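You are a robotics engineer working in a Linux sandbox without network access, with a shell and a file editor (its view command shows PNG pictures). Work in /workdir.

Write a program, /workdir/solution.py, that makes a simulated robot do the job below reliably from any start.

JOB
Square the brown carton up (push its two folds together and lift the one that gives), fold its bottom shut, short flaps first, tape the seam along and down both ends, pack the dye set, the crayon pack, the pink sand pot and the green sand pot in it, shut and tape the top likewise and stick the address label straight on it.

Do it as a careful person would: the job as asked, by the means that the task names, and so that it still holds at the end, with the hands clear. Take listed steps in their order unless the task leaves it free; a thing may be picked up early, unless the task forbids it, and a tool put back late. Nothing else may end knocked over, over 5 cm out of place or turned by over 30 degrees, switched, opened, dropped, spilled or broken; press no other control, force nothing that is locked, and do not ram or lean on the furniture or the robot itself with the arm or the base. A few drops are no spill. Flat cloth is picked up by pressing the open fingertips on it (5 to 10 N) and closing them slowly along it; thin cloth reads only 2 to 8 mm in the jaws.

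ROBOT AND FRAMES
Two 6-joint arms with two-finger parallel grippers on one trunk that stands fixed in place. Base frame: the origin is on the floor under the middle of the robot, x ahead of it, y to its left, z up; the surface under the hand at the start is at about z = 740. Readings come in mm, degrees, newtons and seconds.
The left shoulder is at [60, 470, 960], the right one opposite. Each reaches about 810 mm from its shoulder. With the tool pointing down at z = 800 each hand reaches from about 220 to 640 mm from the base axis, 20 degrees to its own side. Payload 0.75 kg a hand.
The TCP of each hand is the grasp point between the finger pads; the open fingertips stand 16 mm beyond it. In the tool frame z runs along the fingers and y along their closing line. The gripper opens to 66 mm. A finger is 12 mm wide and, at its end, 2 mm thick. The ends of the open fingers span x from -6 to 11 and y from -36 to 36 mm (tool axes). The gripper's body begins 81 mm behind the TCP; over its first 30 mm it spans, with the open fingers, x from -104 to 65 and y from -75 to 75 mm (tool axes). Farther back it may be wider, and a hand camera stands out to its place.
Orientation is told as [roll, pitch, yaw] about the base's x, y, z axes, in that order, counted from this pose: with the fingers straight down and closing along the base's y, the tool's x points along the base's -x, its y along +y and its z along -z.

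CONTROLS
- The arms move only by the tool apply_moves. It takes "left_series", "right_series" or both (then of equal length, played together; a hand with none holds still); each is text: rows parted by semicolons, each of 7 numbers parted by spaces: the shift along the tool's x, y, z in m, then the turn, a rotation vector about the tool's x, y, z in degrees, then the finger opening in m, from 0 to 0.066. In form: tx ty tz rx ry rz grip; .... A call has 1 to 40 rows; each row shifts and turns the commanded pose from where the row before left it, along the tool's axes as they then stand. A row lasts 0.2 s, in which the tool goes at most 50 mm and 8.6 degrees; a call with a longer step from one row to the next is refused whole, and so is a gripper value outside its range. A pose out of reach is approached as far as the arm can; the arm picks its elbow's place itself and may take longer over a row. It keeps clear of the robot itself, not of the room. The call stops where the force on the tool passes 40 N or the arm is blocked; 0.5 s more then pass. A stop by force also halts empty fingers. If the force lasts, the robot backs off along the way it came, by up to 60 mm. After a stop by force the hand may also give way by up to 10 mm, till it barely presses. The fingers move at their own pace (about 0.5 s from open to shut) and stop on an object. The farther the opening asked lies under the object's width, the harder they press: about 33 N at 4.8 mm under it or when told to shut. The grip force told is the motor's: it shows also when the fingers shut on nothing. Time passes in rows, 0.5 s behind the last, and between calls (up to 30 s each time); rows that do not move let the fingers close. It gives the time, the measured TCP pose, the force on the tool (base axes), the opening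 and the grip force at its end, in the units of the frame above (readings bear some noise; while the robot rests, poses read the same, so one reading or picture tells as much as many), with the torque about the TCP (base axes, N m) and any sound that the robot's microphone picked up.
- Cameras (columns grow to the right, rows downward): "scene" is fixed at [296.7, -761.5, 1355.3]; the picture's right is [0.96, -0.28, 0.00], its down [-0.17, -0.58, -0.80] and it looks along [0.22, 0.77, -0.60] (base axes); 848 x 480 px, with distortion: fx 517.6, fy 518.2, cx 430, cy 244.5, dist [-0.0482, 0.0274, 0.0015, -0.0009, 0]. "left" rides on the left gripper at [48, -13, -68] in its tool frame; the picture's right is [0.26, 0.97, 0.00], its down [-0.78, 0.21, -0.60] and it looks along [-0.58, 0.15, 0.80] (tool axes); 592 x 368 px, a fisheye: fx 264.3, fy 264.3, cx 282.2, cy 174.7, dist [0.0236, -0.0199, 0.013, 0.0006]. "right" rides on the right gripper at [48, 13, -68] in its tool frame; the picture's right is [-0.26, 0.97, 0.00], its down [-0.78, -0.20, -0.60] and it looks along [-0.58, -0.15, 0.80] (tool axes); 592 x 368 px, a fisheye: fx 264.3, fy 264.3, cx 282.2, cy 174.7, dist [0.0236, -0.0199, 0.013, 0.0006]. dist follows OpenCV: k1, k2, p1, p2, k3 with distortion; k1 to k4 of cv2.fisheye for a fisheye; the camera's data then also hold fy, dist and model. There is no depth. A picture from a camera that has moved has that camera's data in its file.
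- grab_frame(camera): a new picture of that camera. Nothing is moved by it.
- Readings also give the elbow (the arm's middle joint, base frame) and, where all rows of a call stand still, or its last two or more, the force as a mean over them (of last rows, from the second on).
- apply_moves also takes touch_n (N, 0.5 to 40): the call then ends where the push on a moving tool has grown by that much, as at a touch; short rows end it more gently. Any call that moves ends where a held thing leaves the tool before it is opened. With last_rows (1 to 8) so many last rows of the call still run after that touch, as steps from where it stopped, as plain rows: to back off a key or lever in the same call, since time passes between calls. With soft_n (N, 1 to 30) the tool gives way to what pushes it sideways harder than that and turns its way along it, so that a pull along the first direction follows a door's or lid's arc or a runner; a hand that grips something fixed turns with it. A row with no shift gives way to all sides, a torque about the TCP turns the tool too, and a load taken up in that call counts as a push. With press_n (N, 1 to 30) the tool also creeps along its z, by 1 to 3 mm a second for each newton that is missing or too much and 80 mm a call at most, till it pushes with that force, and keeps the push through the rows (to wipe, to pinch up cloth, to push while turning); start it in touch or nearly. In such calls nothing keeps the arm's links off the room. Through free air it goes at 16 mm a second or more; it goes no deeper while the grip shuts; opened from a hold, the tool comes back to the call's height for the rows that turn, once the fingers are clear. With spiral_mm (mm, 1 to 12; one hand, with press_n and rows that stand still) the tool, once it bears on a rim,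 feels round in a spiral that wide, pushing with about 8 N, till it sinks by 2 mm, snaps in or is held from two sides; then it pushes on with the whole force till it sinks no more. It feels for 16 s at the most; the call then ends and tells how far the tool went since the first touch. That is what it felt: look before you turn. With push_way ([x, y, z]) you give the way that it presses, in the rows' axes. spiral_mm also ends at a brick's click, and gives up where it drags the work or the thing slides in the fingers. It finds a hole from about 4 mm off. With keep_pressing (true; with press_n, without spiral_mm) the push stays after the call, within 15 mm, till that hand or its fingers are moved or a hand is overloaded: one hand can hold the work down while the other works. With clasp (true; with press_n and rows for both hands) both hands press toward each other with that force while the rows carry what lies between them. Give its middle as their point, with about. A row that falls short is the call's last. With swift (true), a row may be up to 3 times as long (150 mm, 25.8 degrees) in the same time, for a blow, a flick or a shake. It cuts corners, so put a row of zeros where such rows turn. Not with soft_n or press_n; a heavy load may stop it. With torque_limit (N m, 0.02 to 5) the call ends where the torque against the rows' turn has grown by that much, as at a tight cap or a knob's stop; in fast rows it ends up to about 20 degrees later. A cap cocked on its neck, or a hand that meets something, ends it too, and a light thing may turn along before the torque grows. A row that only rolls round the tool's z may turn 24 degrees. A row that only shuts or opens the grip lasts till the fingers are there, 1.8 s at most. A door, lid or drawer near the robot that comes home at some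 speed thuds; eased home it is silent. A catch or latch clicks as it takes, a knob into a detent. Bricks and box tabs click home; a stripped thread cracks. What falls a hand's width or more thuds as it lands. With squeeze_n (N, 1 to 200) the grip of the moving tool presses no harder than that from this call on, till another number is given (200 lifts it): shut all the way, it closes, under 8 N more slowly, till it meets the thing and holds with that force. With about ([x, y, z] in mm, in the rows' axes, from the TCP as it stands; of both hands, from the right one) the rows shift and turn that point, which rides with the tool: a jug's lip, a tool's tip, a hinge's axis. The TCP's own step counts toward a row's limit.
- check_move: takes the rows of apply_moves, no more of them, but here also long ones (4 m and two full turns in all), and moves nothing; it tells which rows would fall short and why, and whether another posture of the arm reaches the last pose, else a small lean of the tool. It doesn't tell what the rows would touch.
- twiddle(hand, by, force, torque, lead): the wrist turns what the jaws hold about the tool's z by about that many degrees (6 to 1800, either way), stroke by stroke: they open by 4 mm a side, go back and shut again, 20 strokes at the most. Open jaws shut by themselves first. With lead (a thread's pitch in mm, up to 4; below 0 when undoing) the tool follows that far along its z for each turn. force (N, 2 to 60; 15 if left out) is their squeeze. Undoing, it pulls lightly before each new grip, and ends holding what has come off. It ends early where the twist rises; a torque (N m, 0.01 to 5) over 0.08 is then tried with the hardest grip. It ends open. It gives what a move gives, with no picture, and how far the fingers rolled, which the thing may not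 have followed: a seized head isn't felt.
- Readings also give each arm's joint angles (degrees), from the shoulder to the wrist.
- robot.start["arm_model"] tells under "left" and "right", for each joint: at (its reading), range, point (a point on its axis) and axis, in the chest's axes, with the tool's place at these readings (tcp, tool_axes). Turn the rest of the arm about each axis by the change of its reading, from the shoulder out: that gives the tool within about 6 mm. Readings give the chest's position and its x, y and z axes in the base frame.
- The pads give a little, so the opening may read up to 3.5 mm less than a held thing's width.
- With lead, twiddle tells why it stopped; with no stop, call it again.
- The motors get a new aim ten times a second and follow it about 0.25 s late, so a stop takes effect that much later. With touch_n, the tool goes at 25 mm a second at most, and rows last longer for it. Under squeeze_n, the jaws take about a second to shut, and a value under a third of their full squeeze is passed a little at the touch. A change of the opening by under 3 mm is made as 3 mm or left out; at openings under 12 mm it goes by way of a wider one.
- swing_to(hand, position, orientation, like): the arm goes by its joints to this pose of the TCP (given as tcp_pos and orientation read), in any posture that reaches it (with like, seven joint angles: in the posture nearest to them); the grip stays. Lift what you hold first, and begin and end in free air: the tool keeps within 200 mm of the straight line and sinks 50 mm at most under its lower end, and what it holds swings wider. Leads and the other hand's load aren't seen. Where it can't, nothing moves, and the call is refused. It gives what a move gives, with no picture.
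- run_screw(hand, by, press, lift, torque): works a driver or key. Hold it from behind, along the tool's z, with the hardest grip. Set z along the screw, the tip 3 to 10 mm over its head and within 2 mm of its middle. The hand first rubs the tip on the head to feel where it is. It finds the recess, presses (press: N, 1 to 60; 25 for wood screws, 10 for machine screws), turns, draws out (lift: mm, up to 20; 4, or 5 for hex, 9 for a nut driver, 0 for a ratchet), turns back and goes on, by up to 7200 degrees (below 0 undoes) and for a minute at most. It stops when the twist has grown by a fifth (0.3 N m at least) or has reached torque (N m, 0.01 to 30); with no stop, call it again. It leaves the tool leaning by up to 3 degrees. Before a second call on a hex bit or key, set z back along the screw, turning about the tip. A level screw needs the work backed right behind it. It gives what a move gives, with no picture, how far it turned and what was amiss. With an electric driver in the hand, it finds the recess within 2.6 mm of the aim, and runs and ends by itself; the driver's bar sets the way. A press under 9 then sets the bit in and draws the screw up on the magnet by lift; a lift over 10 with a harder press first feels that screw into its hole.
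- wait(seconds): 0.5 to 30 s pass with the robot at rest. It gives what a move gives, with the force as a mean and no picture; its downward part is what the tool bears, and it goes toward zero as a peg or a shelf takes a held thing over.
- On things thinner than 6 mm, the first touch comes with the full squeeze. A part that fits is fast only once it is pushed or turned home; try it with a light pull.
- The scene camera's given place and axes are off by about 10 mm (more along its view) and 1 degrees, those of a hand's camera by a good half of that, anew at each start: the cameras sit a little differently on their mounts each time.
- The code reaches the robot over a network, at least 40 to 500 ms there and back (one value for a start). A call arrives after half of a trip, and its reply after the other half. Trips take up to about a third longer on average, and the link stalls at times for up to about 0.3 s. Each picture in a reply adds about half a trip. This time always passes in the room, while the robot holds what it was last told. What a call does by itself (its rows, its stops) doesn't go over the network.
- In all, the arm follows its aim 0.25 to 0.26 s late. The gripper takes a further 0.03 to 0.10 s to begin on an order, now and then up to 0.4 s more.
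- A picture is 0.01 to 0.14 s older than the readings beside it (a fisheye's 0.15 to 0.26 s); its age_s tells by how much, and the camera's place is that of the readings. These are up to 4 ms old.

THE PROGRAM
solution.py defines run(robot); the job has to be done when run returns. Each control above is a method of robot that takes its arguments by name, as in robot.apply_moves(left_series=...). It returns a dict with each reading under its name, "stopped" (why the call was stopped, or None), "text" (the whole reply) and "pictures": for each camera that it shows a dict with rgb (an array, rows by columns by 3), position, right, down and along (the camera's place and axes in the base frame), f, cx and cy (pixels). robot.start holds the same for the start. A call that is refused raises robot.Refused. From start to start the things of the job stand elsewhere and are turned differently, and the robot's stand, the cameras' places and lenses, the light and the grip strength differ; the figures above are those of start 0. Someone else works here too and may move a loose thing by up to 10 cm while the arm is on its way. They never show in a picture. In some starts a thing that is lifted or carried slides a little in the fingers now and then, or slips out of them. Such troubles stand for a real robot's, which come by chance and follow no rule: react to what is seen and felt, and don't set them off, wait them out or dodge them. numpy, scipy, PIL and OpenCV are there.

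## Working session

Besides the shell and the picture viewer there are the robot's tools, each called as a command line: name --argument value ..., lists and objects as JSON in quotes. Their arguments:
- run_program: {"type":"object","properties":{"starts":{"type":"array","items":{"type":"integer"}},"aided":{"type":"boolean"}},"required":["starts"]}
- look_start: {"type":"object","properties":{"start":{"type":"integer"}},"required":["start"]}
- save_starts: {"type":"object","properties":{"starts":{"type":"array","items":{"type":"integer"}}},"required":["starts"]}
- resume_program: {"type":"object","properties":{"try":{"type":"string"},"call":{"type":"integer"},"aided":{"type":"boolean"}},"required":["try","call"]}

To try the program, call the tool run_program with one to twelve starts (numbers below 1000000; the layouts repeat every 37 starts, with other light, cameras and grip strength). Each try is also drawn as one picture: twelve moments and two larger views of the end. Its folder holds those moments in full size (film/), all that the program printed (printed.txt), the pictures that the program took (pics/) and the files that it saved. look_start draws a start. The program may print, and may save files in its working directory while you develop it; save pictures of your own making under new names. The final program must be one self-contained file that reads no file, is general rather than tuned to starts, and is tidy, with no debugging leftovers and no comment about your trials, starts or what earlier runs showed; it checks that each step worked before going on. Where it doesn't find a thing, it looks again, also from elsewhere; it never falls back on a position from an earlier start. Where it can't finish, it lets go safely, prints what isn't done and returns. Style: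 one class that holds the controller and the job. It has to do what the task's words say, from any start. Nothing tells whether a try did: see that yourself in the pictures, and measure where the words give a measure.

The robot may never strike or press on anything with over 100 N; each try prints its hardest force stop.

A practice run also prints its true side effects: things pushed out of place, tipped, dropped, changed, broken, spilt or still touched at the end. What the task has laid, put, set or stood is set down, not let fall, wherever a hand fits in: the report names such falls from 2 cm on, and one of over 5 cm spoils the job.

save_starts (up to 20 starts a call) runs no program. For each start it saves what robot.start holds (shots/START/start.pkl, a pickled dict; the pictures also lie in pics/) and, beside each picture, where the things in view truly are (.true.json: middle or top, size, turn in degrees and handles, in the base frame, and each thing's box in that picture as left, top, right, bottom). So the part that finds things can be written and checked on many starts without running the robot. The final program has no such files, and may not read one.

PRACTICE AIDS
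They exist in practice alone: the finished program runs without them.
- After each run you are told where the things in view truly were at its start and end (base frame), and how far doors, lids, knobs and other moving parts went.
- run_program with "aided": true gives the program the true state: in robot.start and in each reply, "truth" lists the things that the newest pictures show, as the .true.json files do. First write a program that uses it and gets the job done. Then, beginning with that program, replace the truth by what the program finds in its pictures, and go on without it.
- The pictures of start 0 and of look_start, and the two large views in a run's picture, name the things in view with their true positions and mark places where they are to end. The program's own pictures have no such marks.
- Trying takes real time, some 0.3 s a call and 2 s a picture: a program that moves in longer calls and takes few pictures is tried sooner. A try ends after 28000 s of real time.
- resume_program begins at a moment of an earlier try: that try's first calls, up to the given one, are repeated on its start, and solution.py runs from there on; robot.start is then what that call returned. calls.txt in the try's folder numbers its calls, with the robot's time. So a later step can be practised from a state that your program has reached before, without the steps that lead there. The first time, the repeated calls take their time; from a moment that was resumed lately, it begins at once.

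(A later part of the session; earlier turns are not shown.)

View /workdir/v/a.png

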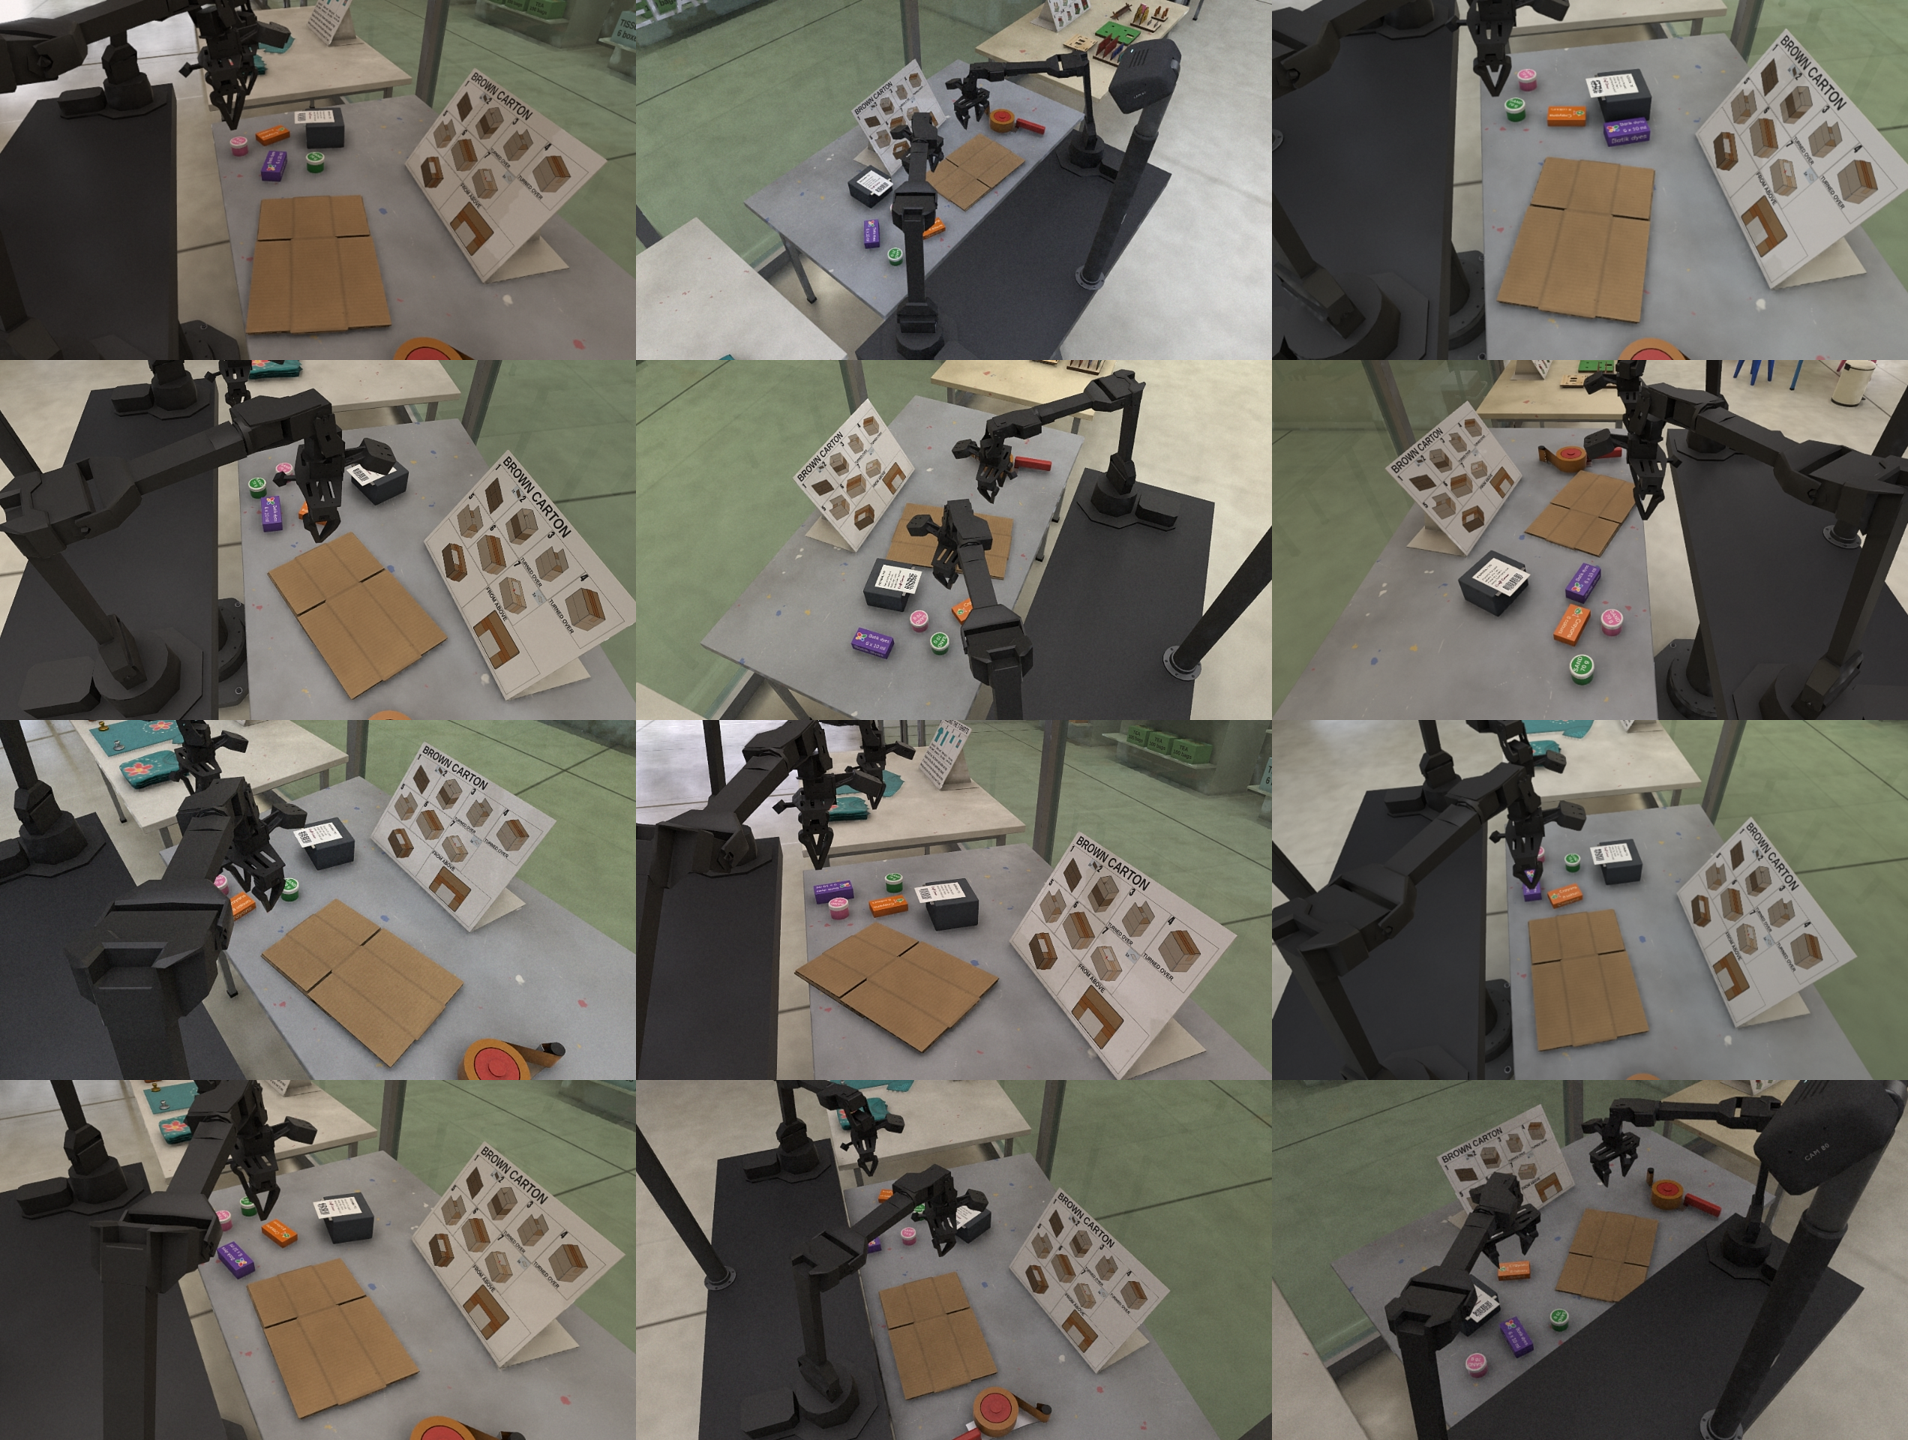

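View /workdir/v/b.png

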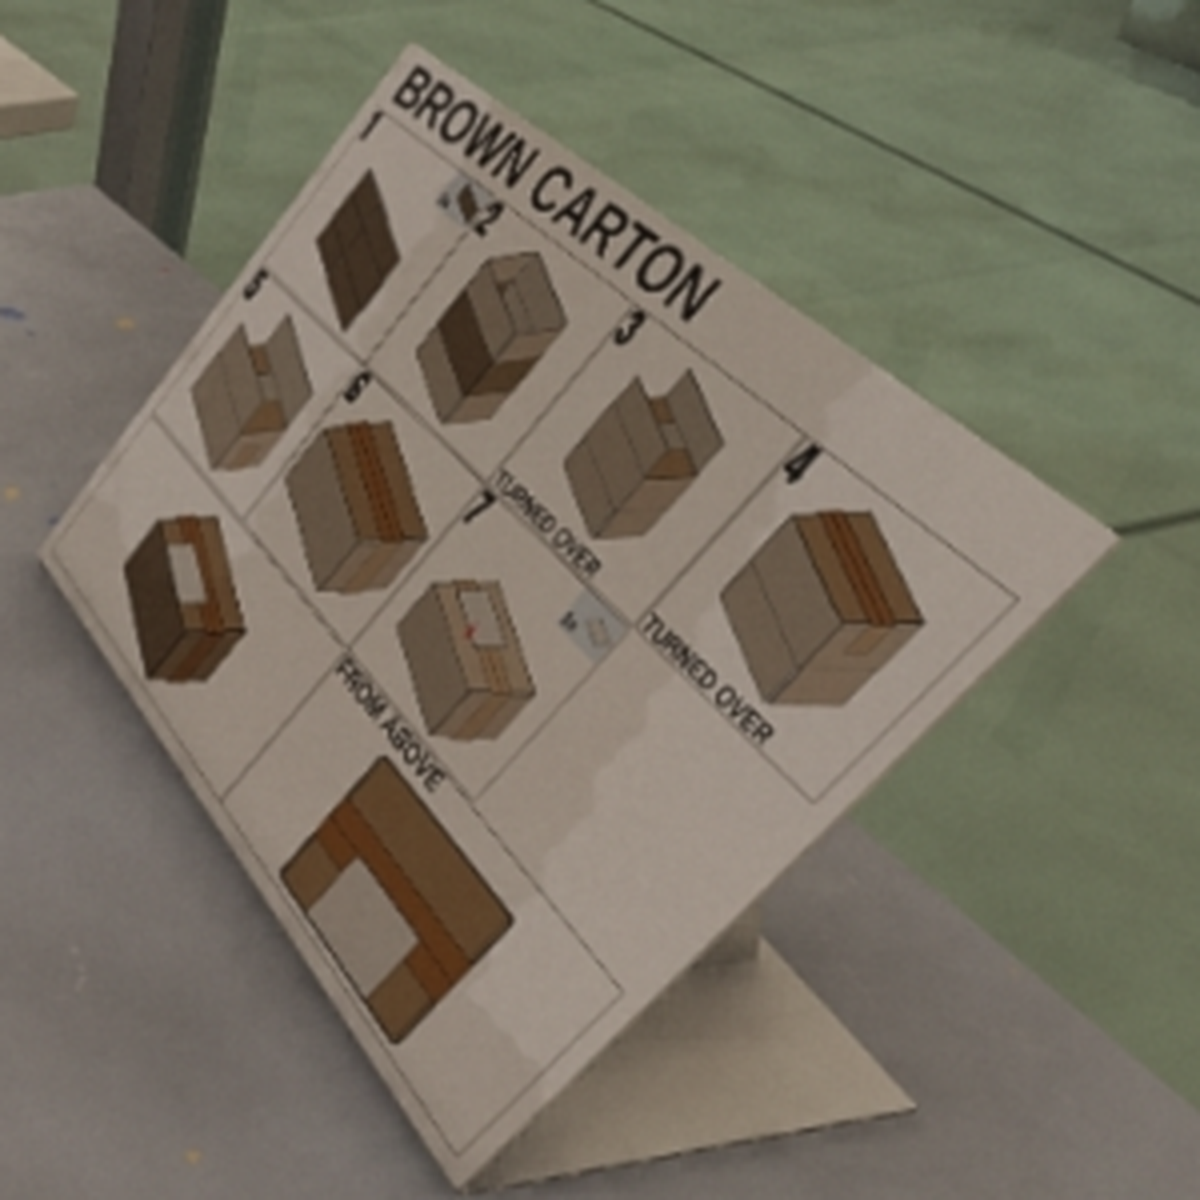

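```bash
cd /workdir; python3 -c "
from PIL import Image
import numpy as np
ims=[Image.open(f'shots/{i}/pics/000_scene.png').convert('RGB').resize((424,240)) for i in range(12,37)]
W=Image.new('RGB',(424*5,240*5))
for i,m in enumerate(ims): W.paste(m,((i%5)*424,(i//5)*240))
W.save('v/a.png')
"
python3 - <<'E'
import json,pickle
for i in range(37):
    d=pickle.load(open(f'/workdir/shots/{i}/start.pkl','rb'))
    p=d['pictures']['scene']
    print(i,p['position'],p['f'],p['rgb'].shape, d['chest position'], d['left_tcp_pos'],d['right_tcp_pos'],d['pictures']['left']['f'])
E
cat shots/26/pics/000_scene.true.json | python3 -c "
import json,sys
for t in json.load(sys.stdin)['things']: print(t)"
```

```text
0 [ 296.7 -761.5 1355.3] 517.6 (480, 848, 3) [0.1, -0.2, 959.9] [383.2, 164.0, 974.6] [324.4, -136.3, 1045.0] 264.3
1 [-363.3  852.8 2031. ] 615.9 (480, 848, 3) [-0.1, -0.0, 960.2] [330.3, 124.4, 1041.8] [412.6, -210.4, 997.9] 264.3
2 [ 357.1 -806.2 1475.2] 615.9 (480, 848, 3) [0.0, 0.1, 959.9] [277.5, 80.4, 1077.3] [307.3, -174.3, 1056.4] 264.3
3 [ 341.6 -835.1 1582.7] 569.2 (480, 848, 3) [-0.0, 0.0, 960.0] [282.4, 60.4, 1042.4] [397.8, -346.1, 1070.9] 264.3
4 [  85.   659.7 1871.8] 615.9 (480, 848, 3) [0.1, -0.2, 960.0] [344.3, 75.0, 997.4] [360.1, -210.6, 1000.2] 264.3
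5 [ 378.2  743.6 1471.6] 513.4 (480, 848, 3) [-0.0, 0.1, 960.0] [316.9, 156.2, 1042.8] [328.1, -130.0, 1054.7] 264.3
6 [ 131.7 -572.1 1467.3] 542.2 (480, 848, 3) [0.1, -0.2, 960.0] [370.1, 192.9, 994.3] [333.6, -110.8, 978.4] 264.3
7 [ 308.  -787.8 1369.8] 612.5 (480, 848, 3) [-0.1, -0.0, 960.0] [439.9, 364.6, 1005.3] [287.4, -24.8, 1047.0] 264.3
8 [ 346.2 -655.5 1554.2] 482.3 (480, 848, 3) [0.0, 0.2, 960.0] [324.4, 140.5, 1014.0] [323.9, -139.1, 1048.6] 264.3
9 [ 186.  -647.7 1443.7] 550.0 (480, 848, 3) [0.1, -0.2, 960.1] [348.0, 230.5, 1010.1] [350.0, -47.9, 1025.8] 264.3
10 [ 230.2 -999.6 1858.4] 615.9 (480, 848, 3) [0.0, -0.1, 960.1] [276.0, 85.6, 1063.0] [392.8, -226.2, 1027.6] 264.3
11 [-312.1  476.6 1775.5] 615.9 (480, 848, 3) [-0.0, -0.1, 960.2] [330.9, 122.3, 1025.9] [399.3, -284.0, 1007.4] 264.3
12 [ 437.1 -824.9 1565.3] 401.7 (480, 848, 3) [-0.0, 0.0, 960.1] [367.5, 662.4, 1030.5] [346.3, -233.4, 986.1] 264.3
13 [ 138.9 1022.9 1541.5] 615.9 (480, 848, 3) [-0.2, 0.0, 960.0] [369.9, 194.1, 1030.4] [342.2, -82.8, 1011.8] 264.3
14 [ 276.9 -730.9 1471.1] 477.0 (480, 848, 3) [-0.0, -0.2, 960.1] [327.4, 132.4, 1034.8] [431.0, -264.8, 996.0] 264.3
15 [ 293.1  548.5 1608.1] 483.6 (480, 848, 3) [-0.0, 0.2, 960.1] [439.1, 294.8, 1001.3] [351.0, -30.3, 1005.9] 264.3
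16 [  -62.3 -1003.   2204.3] 615.9 (480, 848, 3) [0.0, -0.1, 959.9] [355.6, 218.2, 1031.5] [278.8, -74.3, 1064.8] 264.3
17 [  31.   375.  1560.7] 615.9 (480, 848, 3) [-0.0, -0.1, 959.8] [378.3, 176.2, 989.0] [358.1, -214.2, 1037.5] 264.3
18 [ -31.   277.4 1575.5] 479.6 (480, 848, 3) [0.1, -0.1, 960.1] [349.6, 43.1, 999.4] [357.2, -216.5, 1010.6] 264.3
19 [ 288.6 -707.1 1565.1] 478.5 (480, 848, 3) [-0.0, 0.0, 960.0] [284.6, 47.3, 1043.9] [313.4, -163.7, 1036.4] 264.3
20 [ 275.2 -792.7 1401.2] 598.7 (480, 848, 3) [0.0, 0.1, 960.1] [321.4, 146.7, 1037.4] [338.1, -98.0, 984.6] 264.3
21 [  16.1  685.2 1700. ] 486.9 (480, 848, 3) [-0.1, -0.1, 959.9] [361.1, 672.2, 1051.3] [339.5, -243.2, 1054.7] 264.3
22 [ 324.1  581.1 1569. ] 441.9 (480, 848, 3) [-0.1, 0.2, 960.1] [264.4, 117.6, 1072.9] [322.4, -143.2, 1037.2] 264.3
23 [  45.1 -752.8 1857.4] 615.9 (480, 848, 3) [0.1, -0.1, 960.1] [364.9, 202.0, 1024.9] [267.5, -108.6, 1067.8] 264.3
24 [-277.8 -695.  1853.3] 615.9 (480, 848, 3) [-0.1, 0.0, 960.0] [280.5, 67.6, 1045.6] [448.5, -255.8, 982.7] 264.3
25 [  219.9 -1018.8  1728.6] 615.9 (480, 848, 3) [-0.1, 0.0, 960.0] [348.8, 45.0, 972.0] [394.5, -261.1, 1024.6] 264.3
26 [ 185.   680.1 1770.7] 615.9 (480, 848, 3) [-0.0, 0.1, 960.0] [287.4, 20.8, 1067.7] [401.6, -360.7, 1026.0] 264.3
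27 [ 186.9 -757.7 1410.5] 568.9 (480, 848, 3) [-0.1, -0.0, 960.0] [324.4, 139.7, 1038.0] [314.3, -160.6, 1052.0] 264.3
28 [ 185.3 -662.  1612.3] 580.5 (480, 848, 3) [0.1, 0.0, 959.9] [316.6, 157.2, 1062.4] [263.2, -119.2, 1076.5] 264.3
29 [  197.2 -1013.2  1649.8] 615.9 (480, 848, 3) [0.2, 0.1, 960.0] [301.6, 184.9, 1072.9] [339.8, -92.1, 986.3] 264.3
30 [ 405.2 -747.4 1551.9] 387.4 (480, 848, 3) [0.1, 0.1, 960.1] [364.6, 664.1, 982.2] [348.6, -229.9, 1033.4] 264.3
31 [  63.9  680.6 1708.5] 386.4 (480, 848, 3) [-0.0, -0.0, 959.9] [317.3, 723.9, 1008.7] [374.5, -183.2, 974.0] 264.3
32 [ 289.   683.7 1338. ] 588.7 (480, 848, 3) [-0.0, 0.1, 959.9] [393.7, 221.7, 1011.4] [379.1, -172.2, 993.4] 264.3
33 [ 353.6 -752.5 1515.5] 498.3 (480, 848, 3) [0.0, 0.0, 959.9] [342.6, 82.7, 1028.4] [370.4, -246.2, 1044.2] 264.3
34 [ 345.  -836.2 1370.3] 562.1 (480, 848, 3) [0.1, -0.1, 960.0] [374.3, 183.7, 978.2] [390.2, -146.2, 977.6] 264.3
35 [ 399.9 -709.4 1466. ] 589.6 (480, 848, 3) [-0.4, 0.1, 960.0] [331.3, 121.9, 1021.8] [323.0, -142.1, 1042.9] 264.3
36 [ 246.   667.7 1442.9] 514.2 (480, 848, 3) [-0.0, 0.1, 959.9] [274.9, 88.1, 1068.6] [266.9, -110.0, 1061.8] 264.3
{'name': 'brown carton', 'centre': [460.0, -268.0, 742.0], 'size': [220.0, 96.0, 4.0], 'yaw': -63.0, 'tilt': 0, 'foot_top_z': [740.0, 743.0], 'box': [425, 255, 469, 263]}
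{'name': 'dye set', 'centre': [360.0, -22.0, 756.0], 'size': [100.0, 50.0, 32.0], 'yaw': 2.0, 'tilt': 0, 'foot_top_z': [740.0, 772.0], 'box': [425, 295, 479, 333]}
{'name': 'brown carton inside', 'top': [423.0, -287.0, 818.0], 'size': [208.0, 138.0], 'yaw': -63.0}
{'name': 'crayon pack', 'centre': [501.0, 34.0, 751.0], 'size': [92.0, 52.0, 22.0], 'yaw': 17.0, 'tilt': 0, 'foot_top_z': [740.0, 762.0], 'box': [353, 306, 401, 333]}
{'name': 'sand pot', 'centre': [555.0, 203.0, 759.0], 'size': [50.0, 50.0, 38.0], 'yaw': -53.0, 'tilt': 0, 'foot_top_z': [740.0, 778.0], 'box': [303, 366, 331, 398]}
{'name': 'sand pot', 'centre': [604.0, 60.0, 759.0], 'size': [50.0, 50.0, 38.0], 'yaw': 122.0, 'tilt': 0, 'foot_top_z': [740.0, 778.0], 'box': [311, 300, 337, 330]}
{'name': 'address label', 'centre': [648.0, -97.0, 815.0], 'size': [76.0, 114.0, 0.0], 'yaw': -81.0, 'tilt': 0, 'foot_top_z': [814.0, 816.0], 'box': [301, 221, 362, 254]}
{'name': 'brown carton front bottom flap', 'centre': [383.0, -307.0, 742.0], 'handles': [[341.0, -289.0, 742.0]], 'moves': 'turns', 'axis': [-0.45, 0.89, 0.0], 'pivot': [417.0, -290.0, 742.0], 'now': 0.0, 'shut_open': [90.0, 0.0], 'box': [456, 203, 501, 256]}
{'name': 'brown carton back bottom flap', 'centre': [450.0, -441.0, 751.0], 'handles': [[440.0, -486.0, 751.0]], 'moves': 'turns', 'axis': [0.45, -0.89, 0.0], 'pivot': [485.0, -424.0, 751.0], 'now': 0.0, 'shut_open': [90.0, 0.0], 'box': [448, 146, 487, 207]}
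{'name': 'brown carton left bottom flap', 'centre': [371.0, -274.0, 748.0], 'handles': [[355.0, -309.0, 749.0]], 'moves': 'turns', 'axis': [0.45, -0.89, 0.03], 'pivot': [405.0, -257.0, 748.0], 'now': 0.0, 'shut_open': [90.0, 0.0], 'box': [454, 204, 500, 255]}
{'name': 'brown carton back wall', 'centre': [528.0, -402.0, 751.0], 'moves': 'turns', 'axis': [-0.89, -0.45, 0.0], 'pivot': [577.0, -501.0, 749.0], 'now': 178.0, 'shut_open': [90.0, 0.0], 'box': [402, 148, 456, 213]}
{'name': 'brown carton left wall', 'centre': [445.0, -237.0, 748.0], 'moves': 'turns', 'axis': [-0.89, -0.45, 0.0], 'pivot': [478.0, -304.0, 749.0], 'now': 2.0, 'shut_open': [90.0, 0.0], 'box': [417, 207, 468, 261]}
{'name': 'brown carton front top flap', 'centre': [538.0, -230.0, 742.0], 'handles': [[564.0, -216.0, 742.0]], 'moves': 'turns', 'axis': [0.45, -0.89, 0.0], 'pivot': [503.0, -247.0, 742.0], 'now': 0.0, 'shut_open': [90.0, 0.0], 'box': [381, 199, 426, 266]}
{'name': 'brown carton back top flap', 'centre': [605.0, -364.0, 751.0], 'handles': [[631.0, -350.0, 751.0]], 'moves': 'turns', 'axis': [-0.45, 0.89, 0.0], 'pivot': [571.0, -381.0, 751.0], 'now': 0.0, 'shut_open': [90.0, 0.0], 'box': [374, 152, 415, 215]}
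{'name': 'brown carton left top flap', 'centre': [518.0, -200.0, 748.0], 'handles': [[545.0, -187.0, 748.0]], 'moves': 'turns', 'axis': [-0.45, 0.89, -0.03], 'pivot': [484.0, -217.0, 748.0], 'now': 0.0, 'shut_open': [90.0, 0.0], 'box': [386, 212, 427, 265]}
{'name': 'red tape gun', 'centre': [494.0, -646.0, 769.0], 'size': [307.0, 125.0, 58.0], 'yaw': 10.0, 'tilt': 0, 'foot_top_z': [740.0, 798.0], 'handles': [[405.0, -679.0, 769.0]], 'box': [413, 93, 524, 138]}
```

View /workdir/v/a.png

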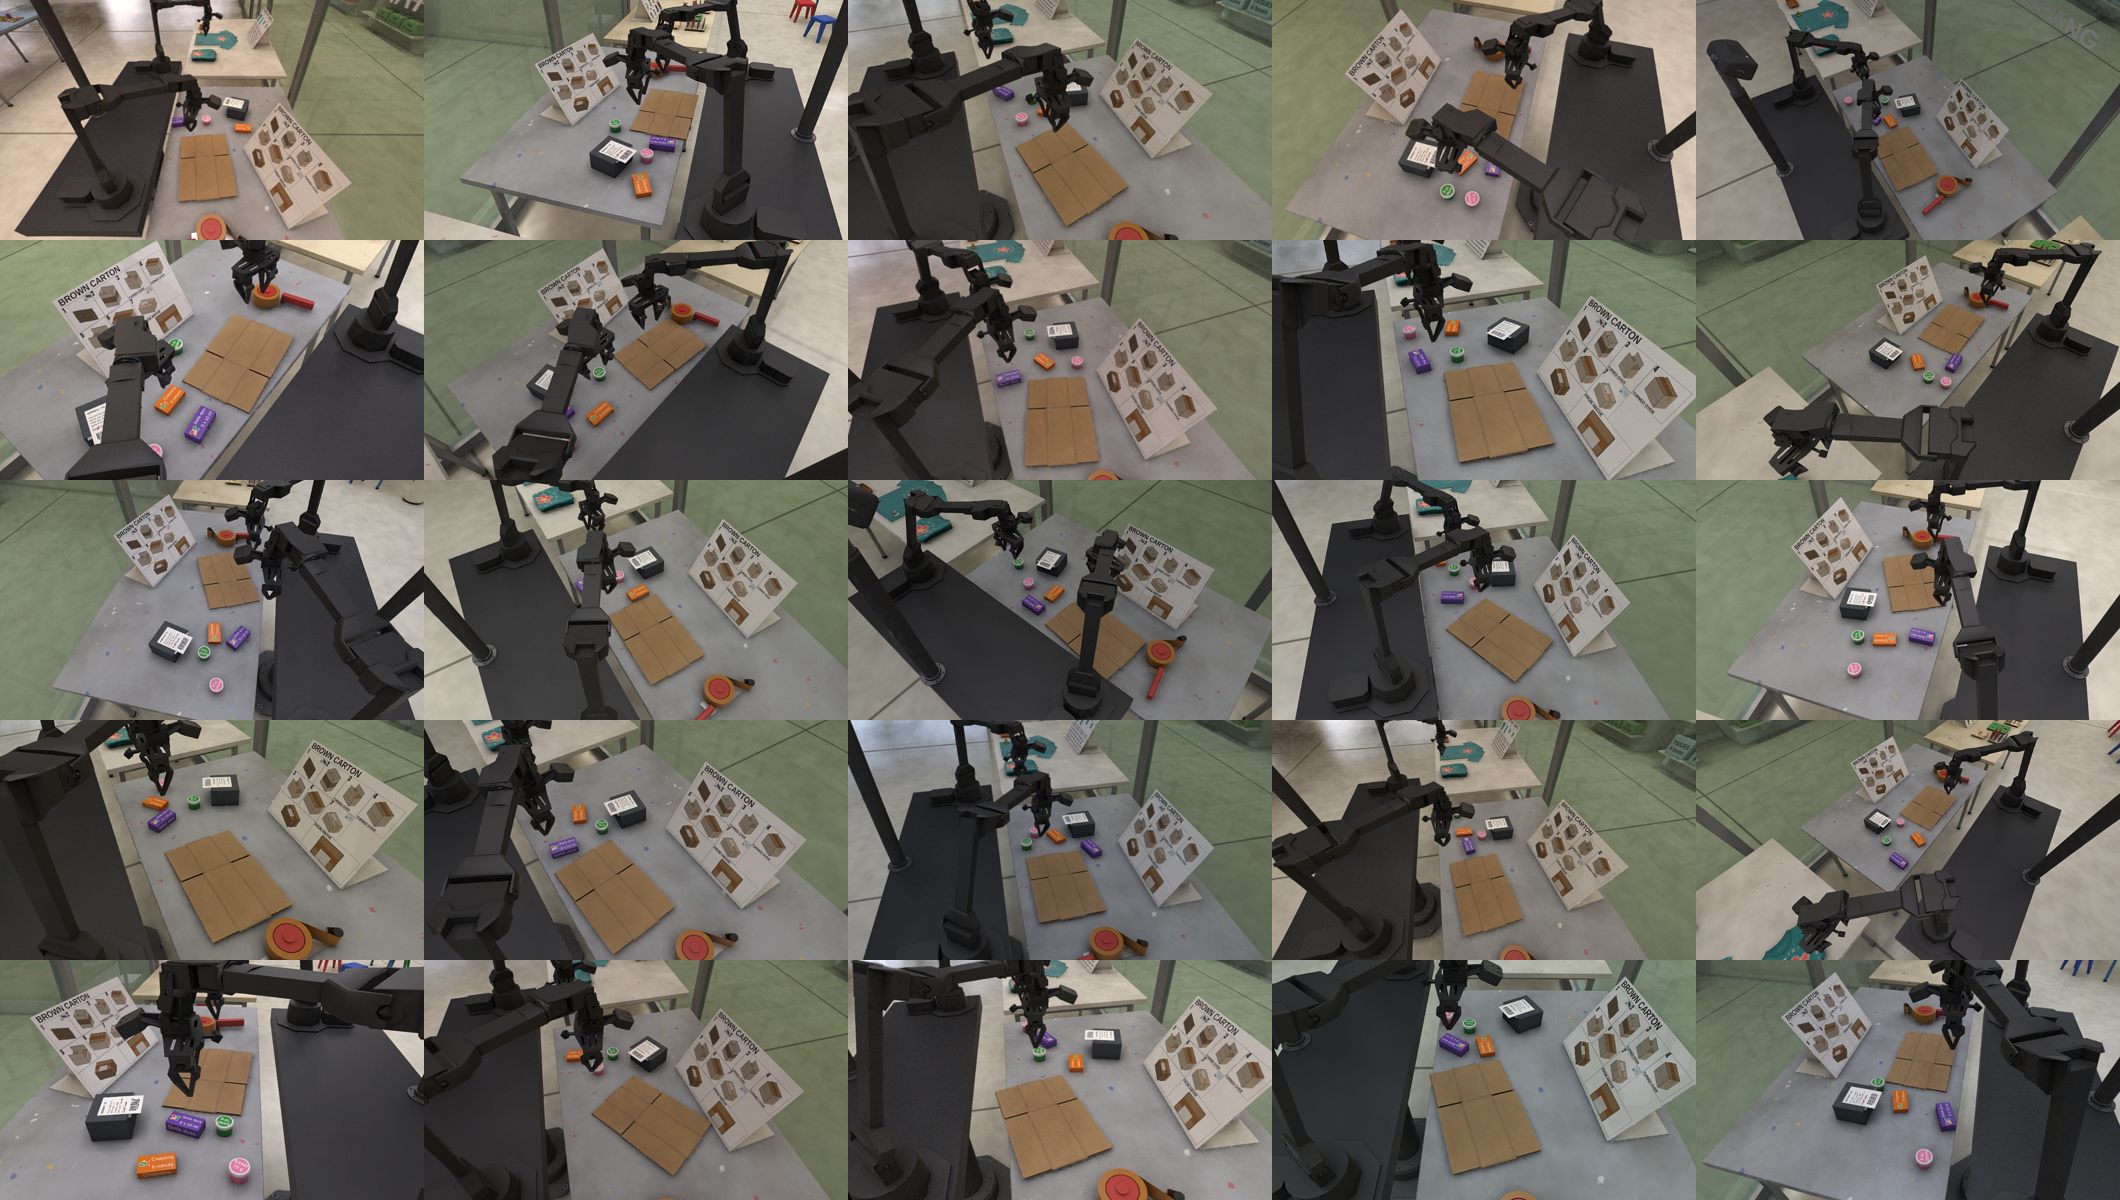

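```bash
cd /workdir; cat > solution.py <<'E'
import numpy as np, time, os
from scipy.spatial.transform import Rotation as Rot
R0=np.diag([-1.,1,-1])
def ori(o): return Rot.from_euler('xyz',o,degrees=True).as_matrix()@R0
def run(robot):
    print(os.getcwd(), os.listdir('.'))
    print([a for a in dir(robot) if not a.startswith('_')])
    r=robot.start
    print(r.keys())
    def show(r,h='right'):
        print(r['time_s'],r[h+'_tcp_pos'],r[h+'_orientation'],r[h+'_wrist_force'],r['stopped'],list(r['pictures']))
    p=np.array(r['right_tcp_pos']);R=ori(r['right_orientation'])
    def go(p1,R1,g=0.066,**kw):
        nonlocal p,R
        rv=Rot.from_matrix(R.T@R1).as_rotvec()
        n=int(max(np.linalg.norm(p1-p)/40,np.degrees(np.linalg.norm(rv))/8))+1
        rows=[];Rc=R
        for i in range(n):
            d=Rc.T@(p1-p)/n/1000
            rows.append(' '.join('%.5f'%v for v in [*d,*np.degrees(rv/n),g]))
            Rc=Rc@Rot.from_rotvec(rv/n).as_matrix()
        r=robot.apply_moves(right_series=';'.join(rows),**kw)
        p=np.array(p1,float);R=R1
        print('cmd',p1);show(r)
        return r
    r=go(np.array([400,-600,1000.]),ori([0,0,0]))
    print(r['text'])
    print(r.keys())
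    for t in r.get('truth',{}) : print(t)
    r=robot.apply_moves(right_series='0 0 0 0 0 0 0.066');show(r)
    r=robot.apply_moves(right_series='0 0 0 0 0 0 0.066');show(r)
    r=robot.wait(seconds=1);show(r)
    r=robot.grab_frame(camera='right');print(r['text'],r.keys())
    r=go(np.array([450,-620,900.]),ori([0,0,0]))
    r=go(np.array([540,-620,850.]),ori([0,0,0]))
    r=go(np.array([400,-620,850.]),ori([0,0,0]))
    r=go(np.array([400,-600,1000.]),ori([0,0,0]))
    print(robot.check_move(right_series='0.3 0 0 0 0 0 0.066;-0.9 0 0 0 0 0 0.066'))
E
```

```text
(no output)
```

run_program --starts '[26]' --aided true

```text
start 26: the program ran to its end; ended at 11 s after 10 calls; force stops 0; side effects: none; picture: runs/003_start26/film.png
truly, at the start (base frame, mm): brown carton middle [460.0, -268.0, 742.0], turned -63.0 degrees; dye set middle [360.0, -22.0, 756.0], turned 2.0 degrees; brown carton inside top [423.0, -287.0, 818.0], turned -63.0 degrees; crayon pack middle [501.0, 34.0, 751.0], turned 17.0 degrees; sand pot middle [555.0, 203.0, 759.0], turned -53.0 degrees; sand pot middle [604.0, 60.0, 759.0], turned 122.0 degrees; address label middle [648.0, -97.0, 815.0], turned -81.0 degrees; brown carton front bottom flap middle [383.0, -307.0, 742.0], turned to 0.0 degrees (shut 90.0, open 0.0); brown carton back bottom flap middle [450.0, -441.0, 751.0], turned to 0.0 degrees (shut 90.0, open 0.0); brown carton left bottom flap middle [371.0, -274.0, 748.0], turned to 0.0 degrees (shut 90.0, open 0.0); brown carton back wall middle [528.0, -402.0, 751.0], turned to 178.0 degrees (shut 90.0, open 0.0); brown carton left wall middle [445.0, -237.0, 748.0], turned to 2.0 degrees (shut 90.0, open 0.0); brown carton front top flap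 middle [538.0, -230.0, 742.0], turned to 0.0 degrees (shut 90.0, open 0.0); brown carton back top flap middle [605.0, -364.0, 751.0], turned to 0.0 degrees (shut 90.0, open 0.0); brown carton left top flap middle [518.0, -200.0, 748.0], turned to 0.0 degrees (shut 90.0, open 0.0); red tape gun middle [494.0, -646.0, 769.0], turned 10.0 degrees
truly, at the end (base frame, mm): brown carton middle [460.0, -268.0, 742.0], turned -63.0 degrees; dye set middle [360.0, -22.0, 756.0], turned 2.0 degrees; brown carton inside top [423.0, -287.0, 818.0], turned -63.0 degrees; crayon pack middle [501.0, 34.0, 751.0], turned 17.0 degrees; sand pot middle [555.0, 203.0, 759.0], turned -53.0 degrees; sand pot middle [604.0, 60.0, 759.0], turned 122.0 degrees; address label middle [648.0, -97.0, 815.0], turned -81.0 degrees; red tape gun middle [494.0, -646.0, 769.0], turned 10.0 degrees; brown carton back bottom flap middle [450.0, -441.0, 751.0], turned to 0.0 degrees (shut 90.0, open 0.0); brown carton back wall middle [528.0, -402.0, 751.0], turned to 178.0 degrees (shut 90.0, open 0.0); brown carton front bottom flap middle [383.0, -307.0, 742.0], turned to 0.0 degrees (shut 90.0, open 0.0); brown carton back top flap middle [605.0, -364.0, 751.0], turned to 0.0 degrees (shut 90.0, open 0.0); brown carton left bottom flap middle [371.0, -274.0, 748.0], turned to 0.0 degrees (shut 90.0, open 0.0); brown carton left wall middle [445.0, -237.0, 748.0], turned to 2.0 degrees (shut 90.0, open 0.0); brown carton left top flap middle [518.0, -200.0, 748.0], turned to 0.0 degrees (shut 90.0, open 0.0)
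truly, parts that move: brown carton front bottom flap turns from 90 (shut) to 0 (open) degrees: 0 at the start, 0 to 0 on the way, 0 at the end; brown carton back bottom flap turns from 90 (shut) to 0 (open) degrees: 0 at the start, 0 to 0 on the way, 0 at the end; brown carton left bottom flap turns from 90 (shut) to 0 (open) degrees: 0 at the start, 0 to 0 on the way, 0 at the end; brown carton back wall turns from 90 (shut) to 0 (open) degrees: 178 at the start, 178 to 178 on the way, 178 at the end; brown carton left wall turns from 90 (shut) to 0 (open) degrees: 2 at the start, 2 to 2 on the way, 2 at the end; brown carton front top flap turns from 90 (shut) to 0 (open) degrees: 0 at the start, 0 to 0 on the way, 0 at the end; brown carton back top flap turns from 90 (shut) to 0 (open) degrees: 0 at the start, 0 to 0 on the way, 0 at the end; brown carton left top flap turns from 90 (shut) to 0 (open) degrees: 0 at the start, 0 to 0 on the way, 0 at the end
tre': [360.0, -22.0, 756.0], 'size': [100.0, 50.0, 32.0], 'yaw': 2.0, 'tilt': 0, 'foot_top_z': [740.0, 772.0]}, {'name': 'brown carton inside', 'top': [423.0, -287.0, 818.0], 'size': [208.0, 138.0], 'yaw': -63.0}, {'name': 'crayon pack', 'centre': [501.0, 34.0, 751.0], 'size': [92.0, 52.0, 22.0], 'yaw': 17.0, 'tilt': 0, 'foot_top_z': [740.0, 762.0]}, {'name': 'sand pot', 'centre': [555.0, 203.0, 759.0], 'size': [50.0, 50.0, 38.0], 'yaw': -53.0, 'tilt': 0, 'foot_top_z': [740.0, 778.0]}, {'name': 'sand pot', 'centre': [604.0, 60.0, 759.0], 'size': [50.0, 50.0, 38.0], 'yaw': 122.0, 'tilt': 0, 'foot_top_z': [740.0, 778.0]}, {'name': 'address label', 'centre': [648.0, -97.0, 815.0], 'size': [76.0, 114.0, 0.0], 'yaw': -81.0, 'tilt': 0, 'foot_top_z': [814.0, 816.0]}, {'name': 'red tape gun', 'centre': [494.0, -646.0, 769.0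], 'size': [307.0, 125.0, 58.0], 'yaw': 10.0, 'tilt': 0, 'foot_top_z': [740.0, 798.0], 'handles': [[405.0, -679.0, 769.0]]}, {'name': 'brown carton back bottom flap', 'centre': [450.0, -441.0, 751.0], 'handles': [[440.0, -486.0, 751.0]], 'moves': 'turns', 'axis': [0.45, -0.89, 0.0], 'pivot': [485.0, -424.0, 751.0], 'now': 0.0, 'shut_open': [90.0, 0.0]}, {'name': 'brown carton back wall', 'centre': [528.0, -402.0, 751.0], 'moves': 'turns', 'axis': [-0.89, -0.45, 0.0], 'pivot': [577.0, -501.0, 749.0], 'now': 178.0, 'shut_open': [90.0, 0.0]}, {'name': 'brown carton front bottom flap', 'centre': [383.0, -307.0, 742.0], 'handles': [[341.0, -289.0, 742.0]], 'moves': 'turns', 'axis': [-0.45, 0.89, 0.0], 'pivot': [417.0, -290.0, 742.0], 'now': 0.0, 'shut_open': [90.0, 0.0]}, {'name': 'brown carton back top flap', 'centre': [605.0, -364.0, 751.0], 'handles': [[631.0, -350.0, 751.0]], 'moves': 'turns', 'axis': [-0.45, 0.89, 0.0], 'pivot': [571.0, -381.0, 751.0], 'now': 0.0, 'shut_open': [90.0, 0.0]}, {'name': 'brown carton left bottom flap', 'centre': [371.0, -274.0, 748.0], 'handles': [[355.0, -309.0, 749.0]], 'moves': 'turns', 'axis': [0.45, -0.89, 0.03], 'pivot': [405.0, -257.0, 748.0], 'now': 0.0, 'shut_open': [90.0, 0.0]}, {'name': 'brown carton left wall', 'centre': [445.0, -237.0, 748.0], 'moves': 'turns', 'axis': [-0.89, -0.45, 0.0], 'pivot': [478.0, -304.0, 749.0], 'now': 2.0, 'shut_open': [90.0, 0.0]}, {'name': 'brown carton left top flap', 'centre': [518.0, -200.0, 748.0], 'handles': [[545.0, -187.0, 748.0]], 'moves': 'turns', 'axis': [-0.45, 0.89, -0.03], 'pivot': [484.0, -217.0, 748.0], 'now': 0.0, 'shut_open': [90.0, 0.0]}], 'pictures': {}}
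```

```bash
cd /workdir; ls -R runs/003_start26 | head -70; cut -c1-900 runs/003_start26/printed.txt; cat runs/003_start26/calls.txt | cut -c1-200
```

```text
runs/003_start26:
calls.txt
film
film.png
pics
printed.txt
solution.py

runs/003_start26/film:
00_0s.png
01_0s.png
02_5s.png
03_5s.png
04_5s.png
05_5s.png
06_11s.png
07_11s.png
08_11s.png
09_11s.png
10_11s.png
11_11s.png

runs/003_start26/pics:
000_left.json
000_left.png
000_right.json
000_right.png
000_scene.json
000_scene.png
006_right.json
006_right.png
/workdir/runs/003_start26 ['.link', 'solution.py', 'printed.txt', 'pics']
['Refused', 'start']
dict_keys(['stopped', 'text', 'time_s', 'left_tcp_pos', 'left_orientation', 'left_wrist_force', 'left_ft_torque', 'left_grip_width', 'left_grasp_force', 'left_joint angles', 'left_elbow', 'right_tcp_pos', 'right_orientation', 'right_wrist_force', 'right_ft_torque', 'right_grip_width', 'right_grasp_force', 'right_joint angles', 'right_elbow', 'chest position', 'chest axes', 'truth', 'pictures', 'arm_model'])
cmd [ 400. -600. 1000.]
2.0 [397.5, -597.0, 997.3] [0.5, 0.3, -0.1] [-5.4, 2.8, -0.8] None []
time_s: 2.0
left_tcp_pos: [287.5, 20.2, 1066.6]
left_orientation: [0.9, 0.6, -0.3]
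left_wrist_force: [3.1, -7.2, 4.1]
left_ft_torque: [0.12, 0.0, 0.02]
left_grip_width: 65.9
left_grasp_force: 0.0
left_joint angles: [63.1, 35.9, 0.0, 35.0, 0.2, 110.1, 62.8]
left_elbow: [160.9, 269.8, 1168.0]
right_tcp_pos: [397.5, -597.0, 997.3]
right_orientation: [0.5, 0.3, -0.1]
right_wrist_force: [-5.4, 2.8, -0.8]
right_ft_torque: [0.04, 0.19, 0.01]
right_grip_width: 65.9
right_grasp_force: 0.2
right_joint angles: [-20.9, 1.7, 0.0, 100.0, 0.4, 78.8, -20.9]
right_elbow: [124.1, -493.9, 1257.9]
right joints allow a turn about the tool's z of: [190.0, -150.0]
chest position: [-0.0, 0.1, 960.0]
chest axes: [[1.0, 0.0, 0.0], [0.0, 1.0, 0.0], [0.0, 0.0, 1.0]]
dict_keys(['stopped', 'text', 'time_s', 'left_tcp_pos', 'left_orientation', 'left_wrist_force', 'left_ft_torque', 'left_grip_width', 'left_grasp_force', 'left_joint angles', 'left_elbow', 'right_tcp_pos', 'right_orientation', 'right_wrist_force', 'right_ft_torque', 'right_grip_width', 'right_grasp_force', 'right_joint angles', 'right_elbow', "right joints allow a turn about the tool's z of", 'chest position', 'chest axes', 'truth', 'pictures'])
{'name': 'brown carton', 'centre': [460.0, -268.0, 742.0], 'size': [220.0, 96.0, 4.0], 'yaw': -63.0, 'tilt': 0, 'foot_top_z': [740.0, 743.0]}
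{'name': 'dye set', 'centre': [360.0, -22.0, 756.0], 'size': [100.0, 50.0, 32.0], 'yaw': 2.0, 'tilt': 0, 'foot_top_z': [740.0, 772.0]}
{'name': 'brown carton inside', 'top': [423.0, -287.0, 818.0], 'size': [208.0, 138.0], 'yaw': -63.0}
{'name': 'crayon pack', 'centre': [501.0, 34.0, 751.0], 'size': [92.0, 52.0, 22.0], 'yaw': 17.0, 'tilt': 0, 'foot_top_z': [740.0, 762.0]}
{'name': 'sand pot', 'centre': [555.0, 203.0, 759.0], 'size': [50.0, 50.0, 38.0], 'yaw': -53.0, 'tilt': 0, 'foot_top_z': [740.0, 778.0]}
{'name': 'sand pot', 'centre': [604.0, 60.0, 759.0], 'size': [50.0, 50.0, 38.0], 'yaw': 122.0, 'tilt': 0, 'foot_top_z': [740.0, 778.0]}
{'name': 'address label', 'centre': [648.0, -97.0, 815.0], 'size': [76.0, 114.0, 0.0], 'yaw': -81.0, 'tilt': 0, 'foot_top_z': [814.0, 816.0]}
{'name': 'red tape gun', 'centre': [494.0, -646.0, 769.0], 'size': [307.0, 125.0, 58.0], 'yaw': 10.0, 'tilt': 0, 'foot_top_z': [740.0, 798.0], 'handles': [[405.0, -679.0, 769.0]]}
{'name': 'brown carton back bottom flap', 'centre': [450.0, -441.0, 751.0], 'handles': [[440.0, -486.0, 751.0]], 'moves': 'turns', 'axis': [0.45, -0.89, 0.0], 'pivot': [485.0, -424.0, 751.0], 'now': 0.0, 'shut_open': [90.0, 0.0]}
{'name': 'brown carton back wall', 'centre': [528.0, -402.0, 751.0], 'moves': 'turns', 'axis': [-0.89, -0.45, 0.0], 'pivot': [577.0, -501.0, 749.0], 'now': 178.0, 'shut_open': [90.0, 0.0]}
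{'name': 'brown carton front bottom flap', 'centre': [383.0, -307.0, 742.0], 'handles': [[341.0, -289.0, 742.0]], 'moves': 'turns', 'axis': [-0.45, 0.89, 0.0], 'pivot': [417.0, -290.0, 742.0], 'now': 0.0, 'shut_open': [90.0, 0.0]}
{'name': 'brown carton back top flap', 'centre': [605.0, -364.0, 751.0], 'handles': [[631.0, -350.0, 751.0]], 'moves': 'turns', 'axis': [-0.45, 0.89, 0.0], 'pivot': [571.0, -381.0, 751.0], 'now': 0.0, 'shut_open': [90.0, 0.0]}
{'name': 'brown carton left bottom flap', 'centre': [371.0, -274.0, 748.0], 'handles': [[355.0, -309.0, 749.0]], 'moves': 'turns', 'axis': [0.45, -0.89, 0.03], 'pivot': [405.0, -257.0, 748.0], 'now': 0.0, 'shut_open': [90.0, 0.0]}
{'name': 'brown carton left wall', 'centre': [445.0, -237.0, 748.0], 'moves': 'turns', 'axis': [-0.89, -0.45, 0.0], 'pivot': [478.0, -304.0, 749.0], 'now': 2.0, 'shut_open': [90.0, 0.0]}
{'name': 'brown carton left top flap', 'centre': [518.0, -200.0, 748.0], 'handles': [[545.0, -187.0, 748.0]], 'moves': 'turns', 'axis': [-0.45, 0.89, -0.03], 'pivot': [484.0, -217.0, 748.0], 'now': 0.0, 'shut_open': [90.0, 0.0]}
3.0 [397.9, -596.9, 997.4] [0.6, 0.2, -0.1] [-4.8, 2.0, -0.9] None []
3.8 [398.1, -597.3, 997.1] [0.5, 0.2, -0.1] [-4.1, 1.3, -0.7] None []
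5.4 [398.4, -597.4, 997.2] [0.5, 0.1, -0.1] [-3.6, 1.7, -1.2] None []
taken dict_keys(['stopped', 'text', 'taken', 'truth', 'pictures'])
cmd [ 450. -620.  900.]
6.8 [446.9, -616.3, 900.1] [0.6, 0.4, -0.2] [-4.1, 1.9, -0.2] None []
cmd [ 540. -620.  850.]
8.1 [537.6, -616.8, 849.9] [0.5, 0.0, 0.2] [-6.9, 2.5, -0.3] None []
cmd [ 400. -620.  850.]
9.6 [401.7, -615.7, 842.8] [0.9, 0.7, 0.1] [6.3, -3.3, -1.7] None []
cmd [ 400. -600. 1000.]
11.0 [398.9, -599.7, 989.8] [1.1, 0.9, 0.1] [0.2, -0.9, -3.5] None []
{'stopped': None, 'text': 'right hand would fall short: row 2 (row 2: the arm is stretched; short by 400.0 mm and 0.0 degrees; no clear posture reaches the last pose from here)', 'right hand would fall short': 'row 2 (row 2: the arm is stretched; short by 400.0 mm and 0.0 degrees; no clear posture reaches the last pose from here)', 'truth': [{'name': 'brown carton', 'centre': [460.0, -268.0, 742.0], 'size': [220.0, 96.0, 4.0], 'yaw': -63.0, 'tilt': 0, 'foot_top_z': [740.0, 743.0]}, {'name': 'dye set', 'centre': [360.0, -22.0, 756.0], 'size': [100.0, 50.0, 32.0], 'yaw': 2.0, 'tilt': 0, 'foot_top_z': [740.0, 772.0]}, {'name': 'brown carton inside', 'top': [423.0, -287.0, 818.0], 'size': [208.0, 138.0], 'yaw': -63.0}, {'name': 'crayon pack', 'centre': [501.0, 34.0, 751.0], 'size': [92.0, 52.0, 22.0], 'yaw': 17.0, 'tilt': 0, 'foot_top_z': [740.0, 762.0]}, {'name': 'sand pot', 'centre': [555.
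1 2.0 s apply_moves
2 3.0 s apply_moves
3 3.8 s apply_moves
4 5.4 s wait
5 5.5 s grab_frame
6 6.8 s apply_moves
7 8.1 s apply_moves
8 9.6 s apply_moves
9 11.0 s apply_moves
10 11.2 s check_move
```

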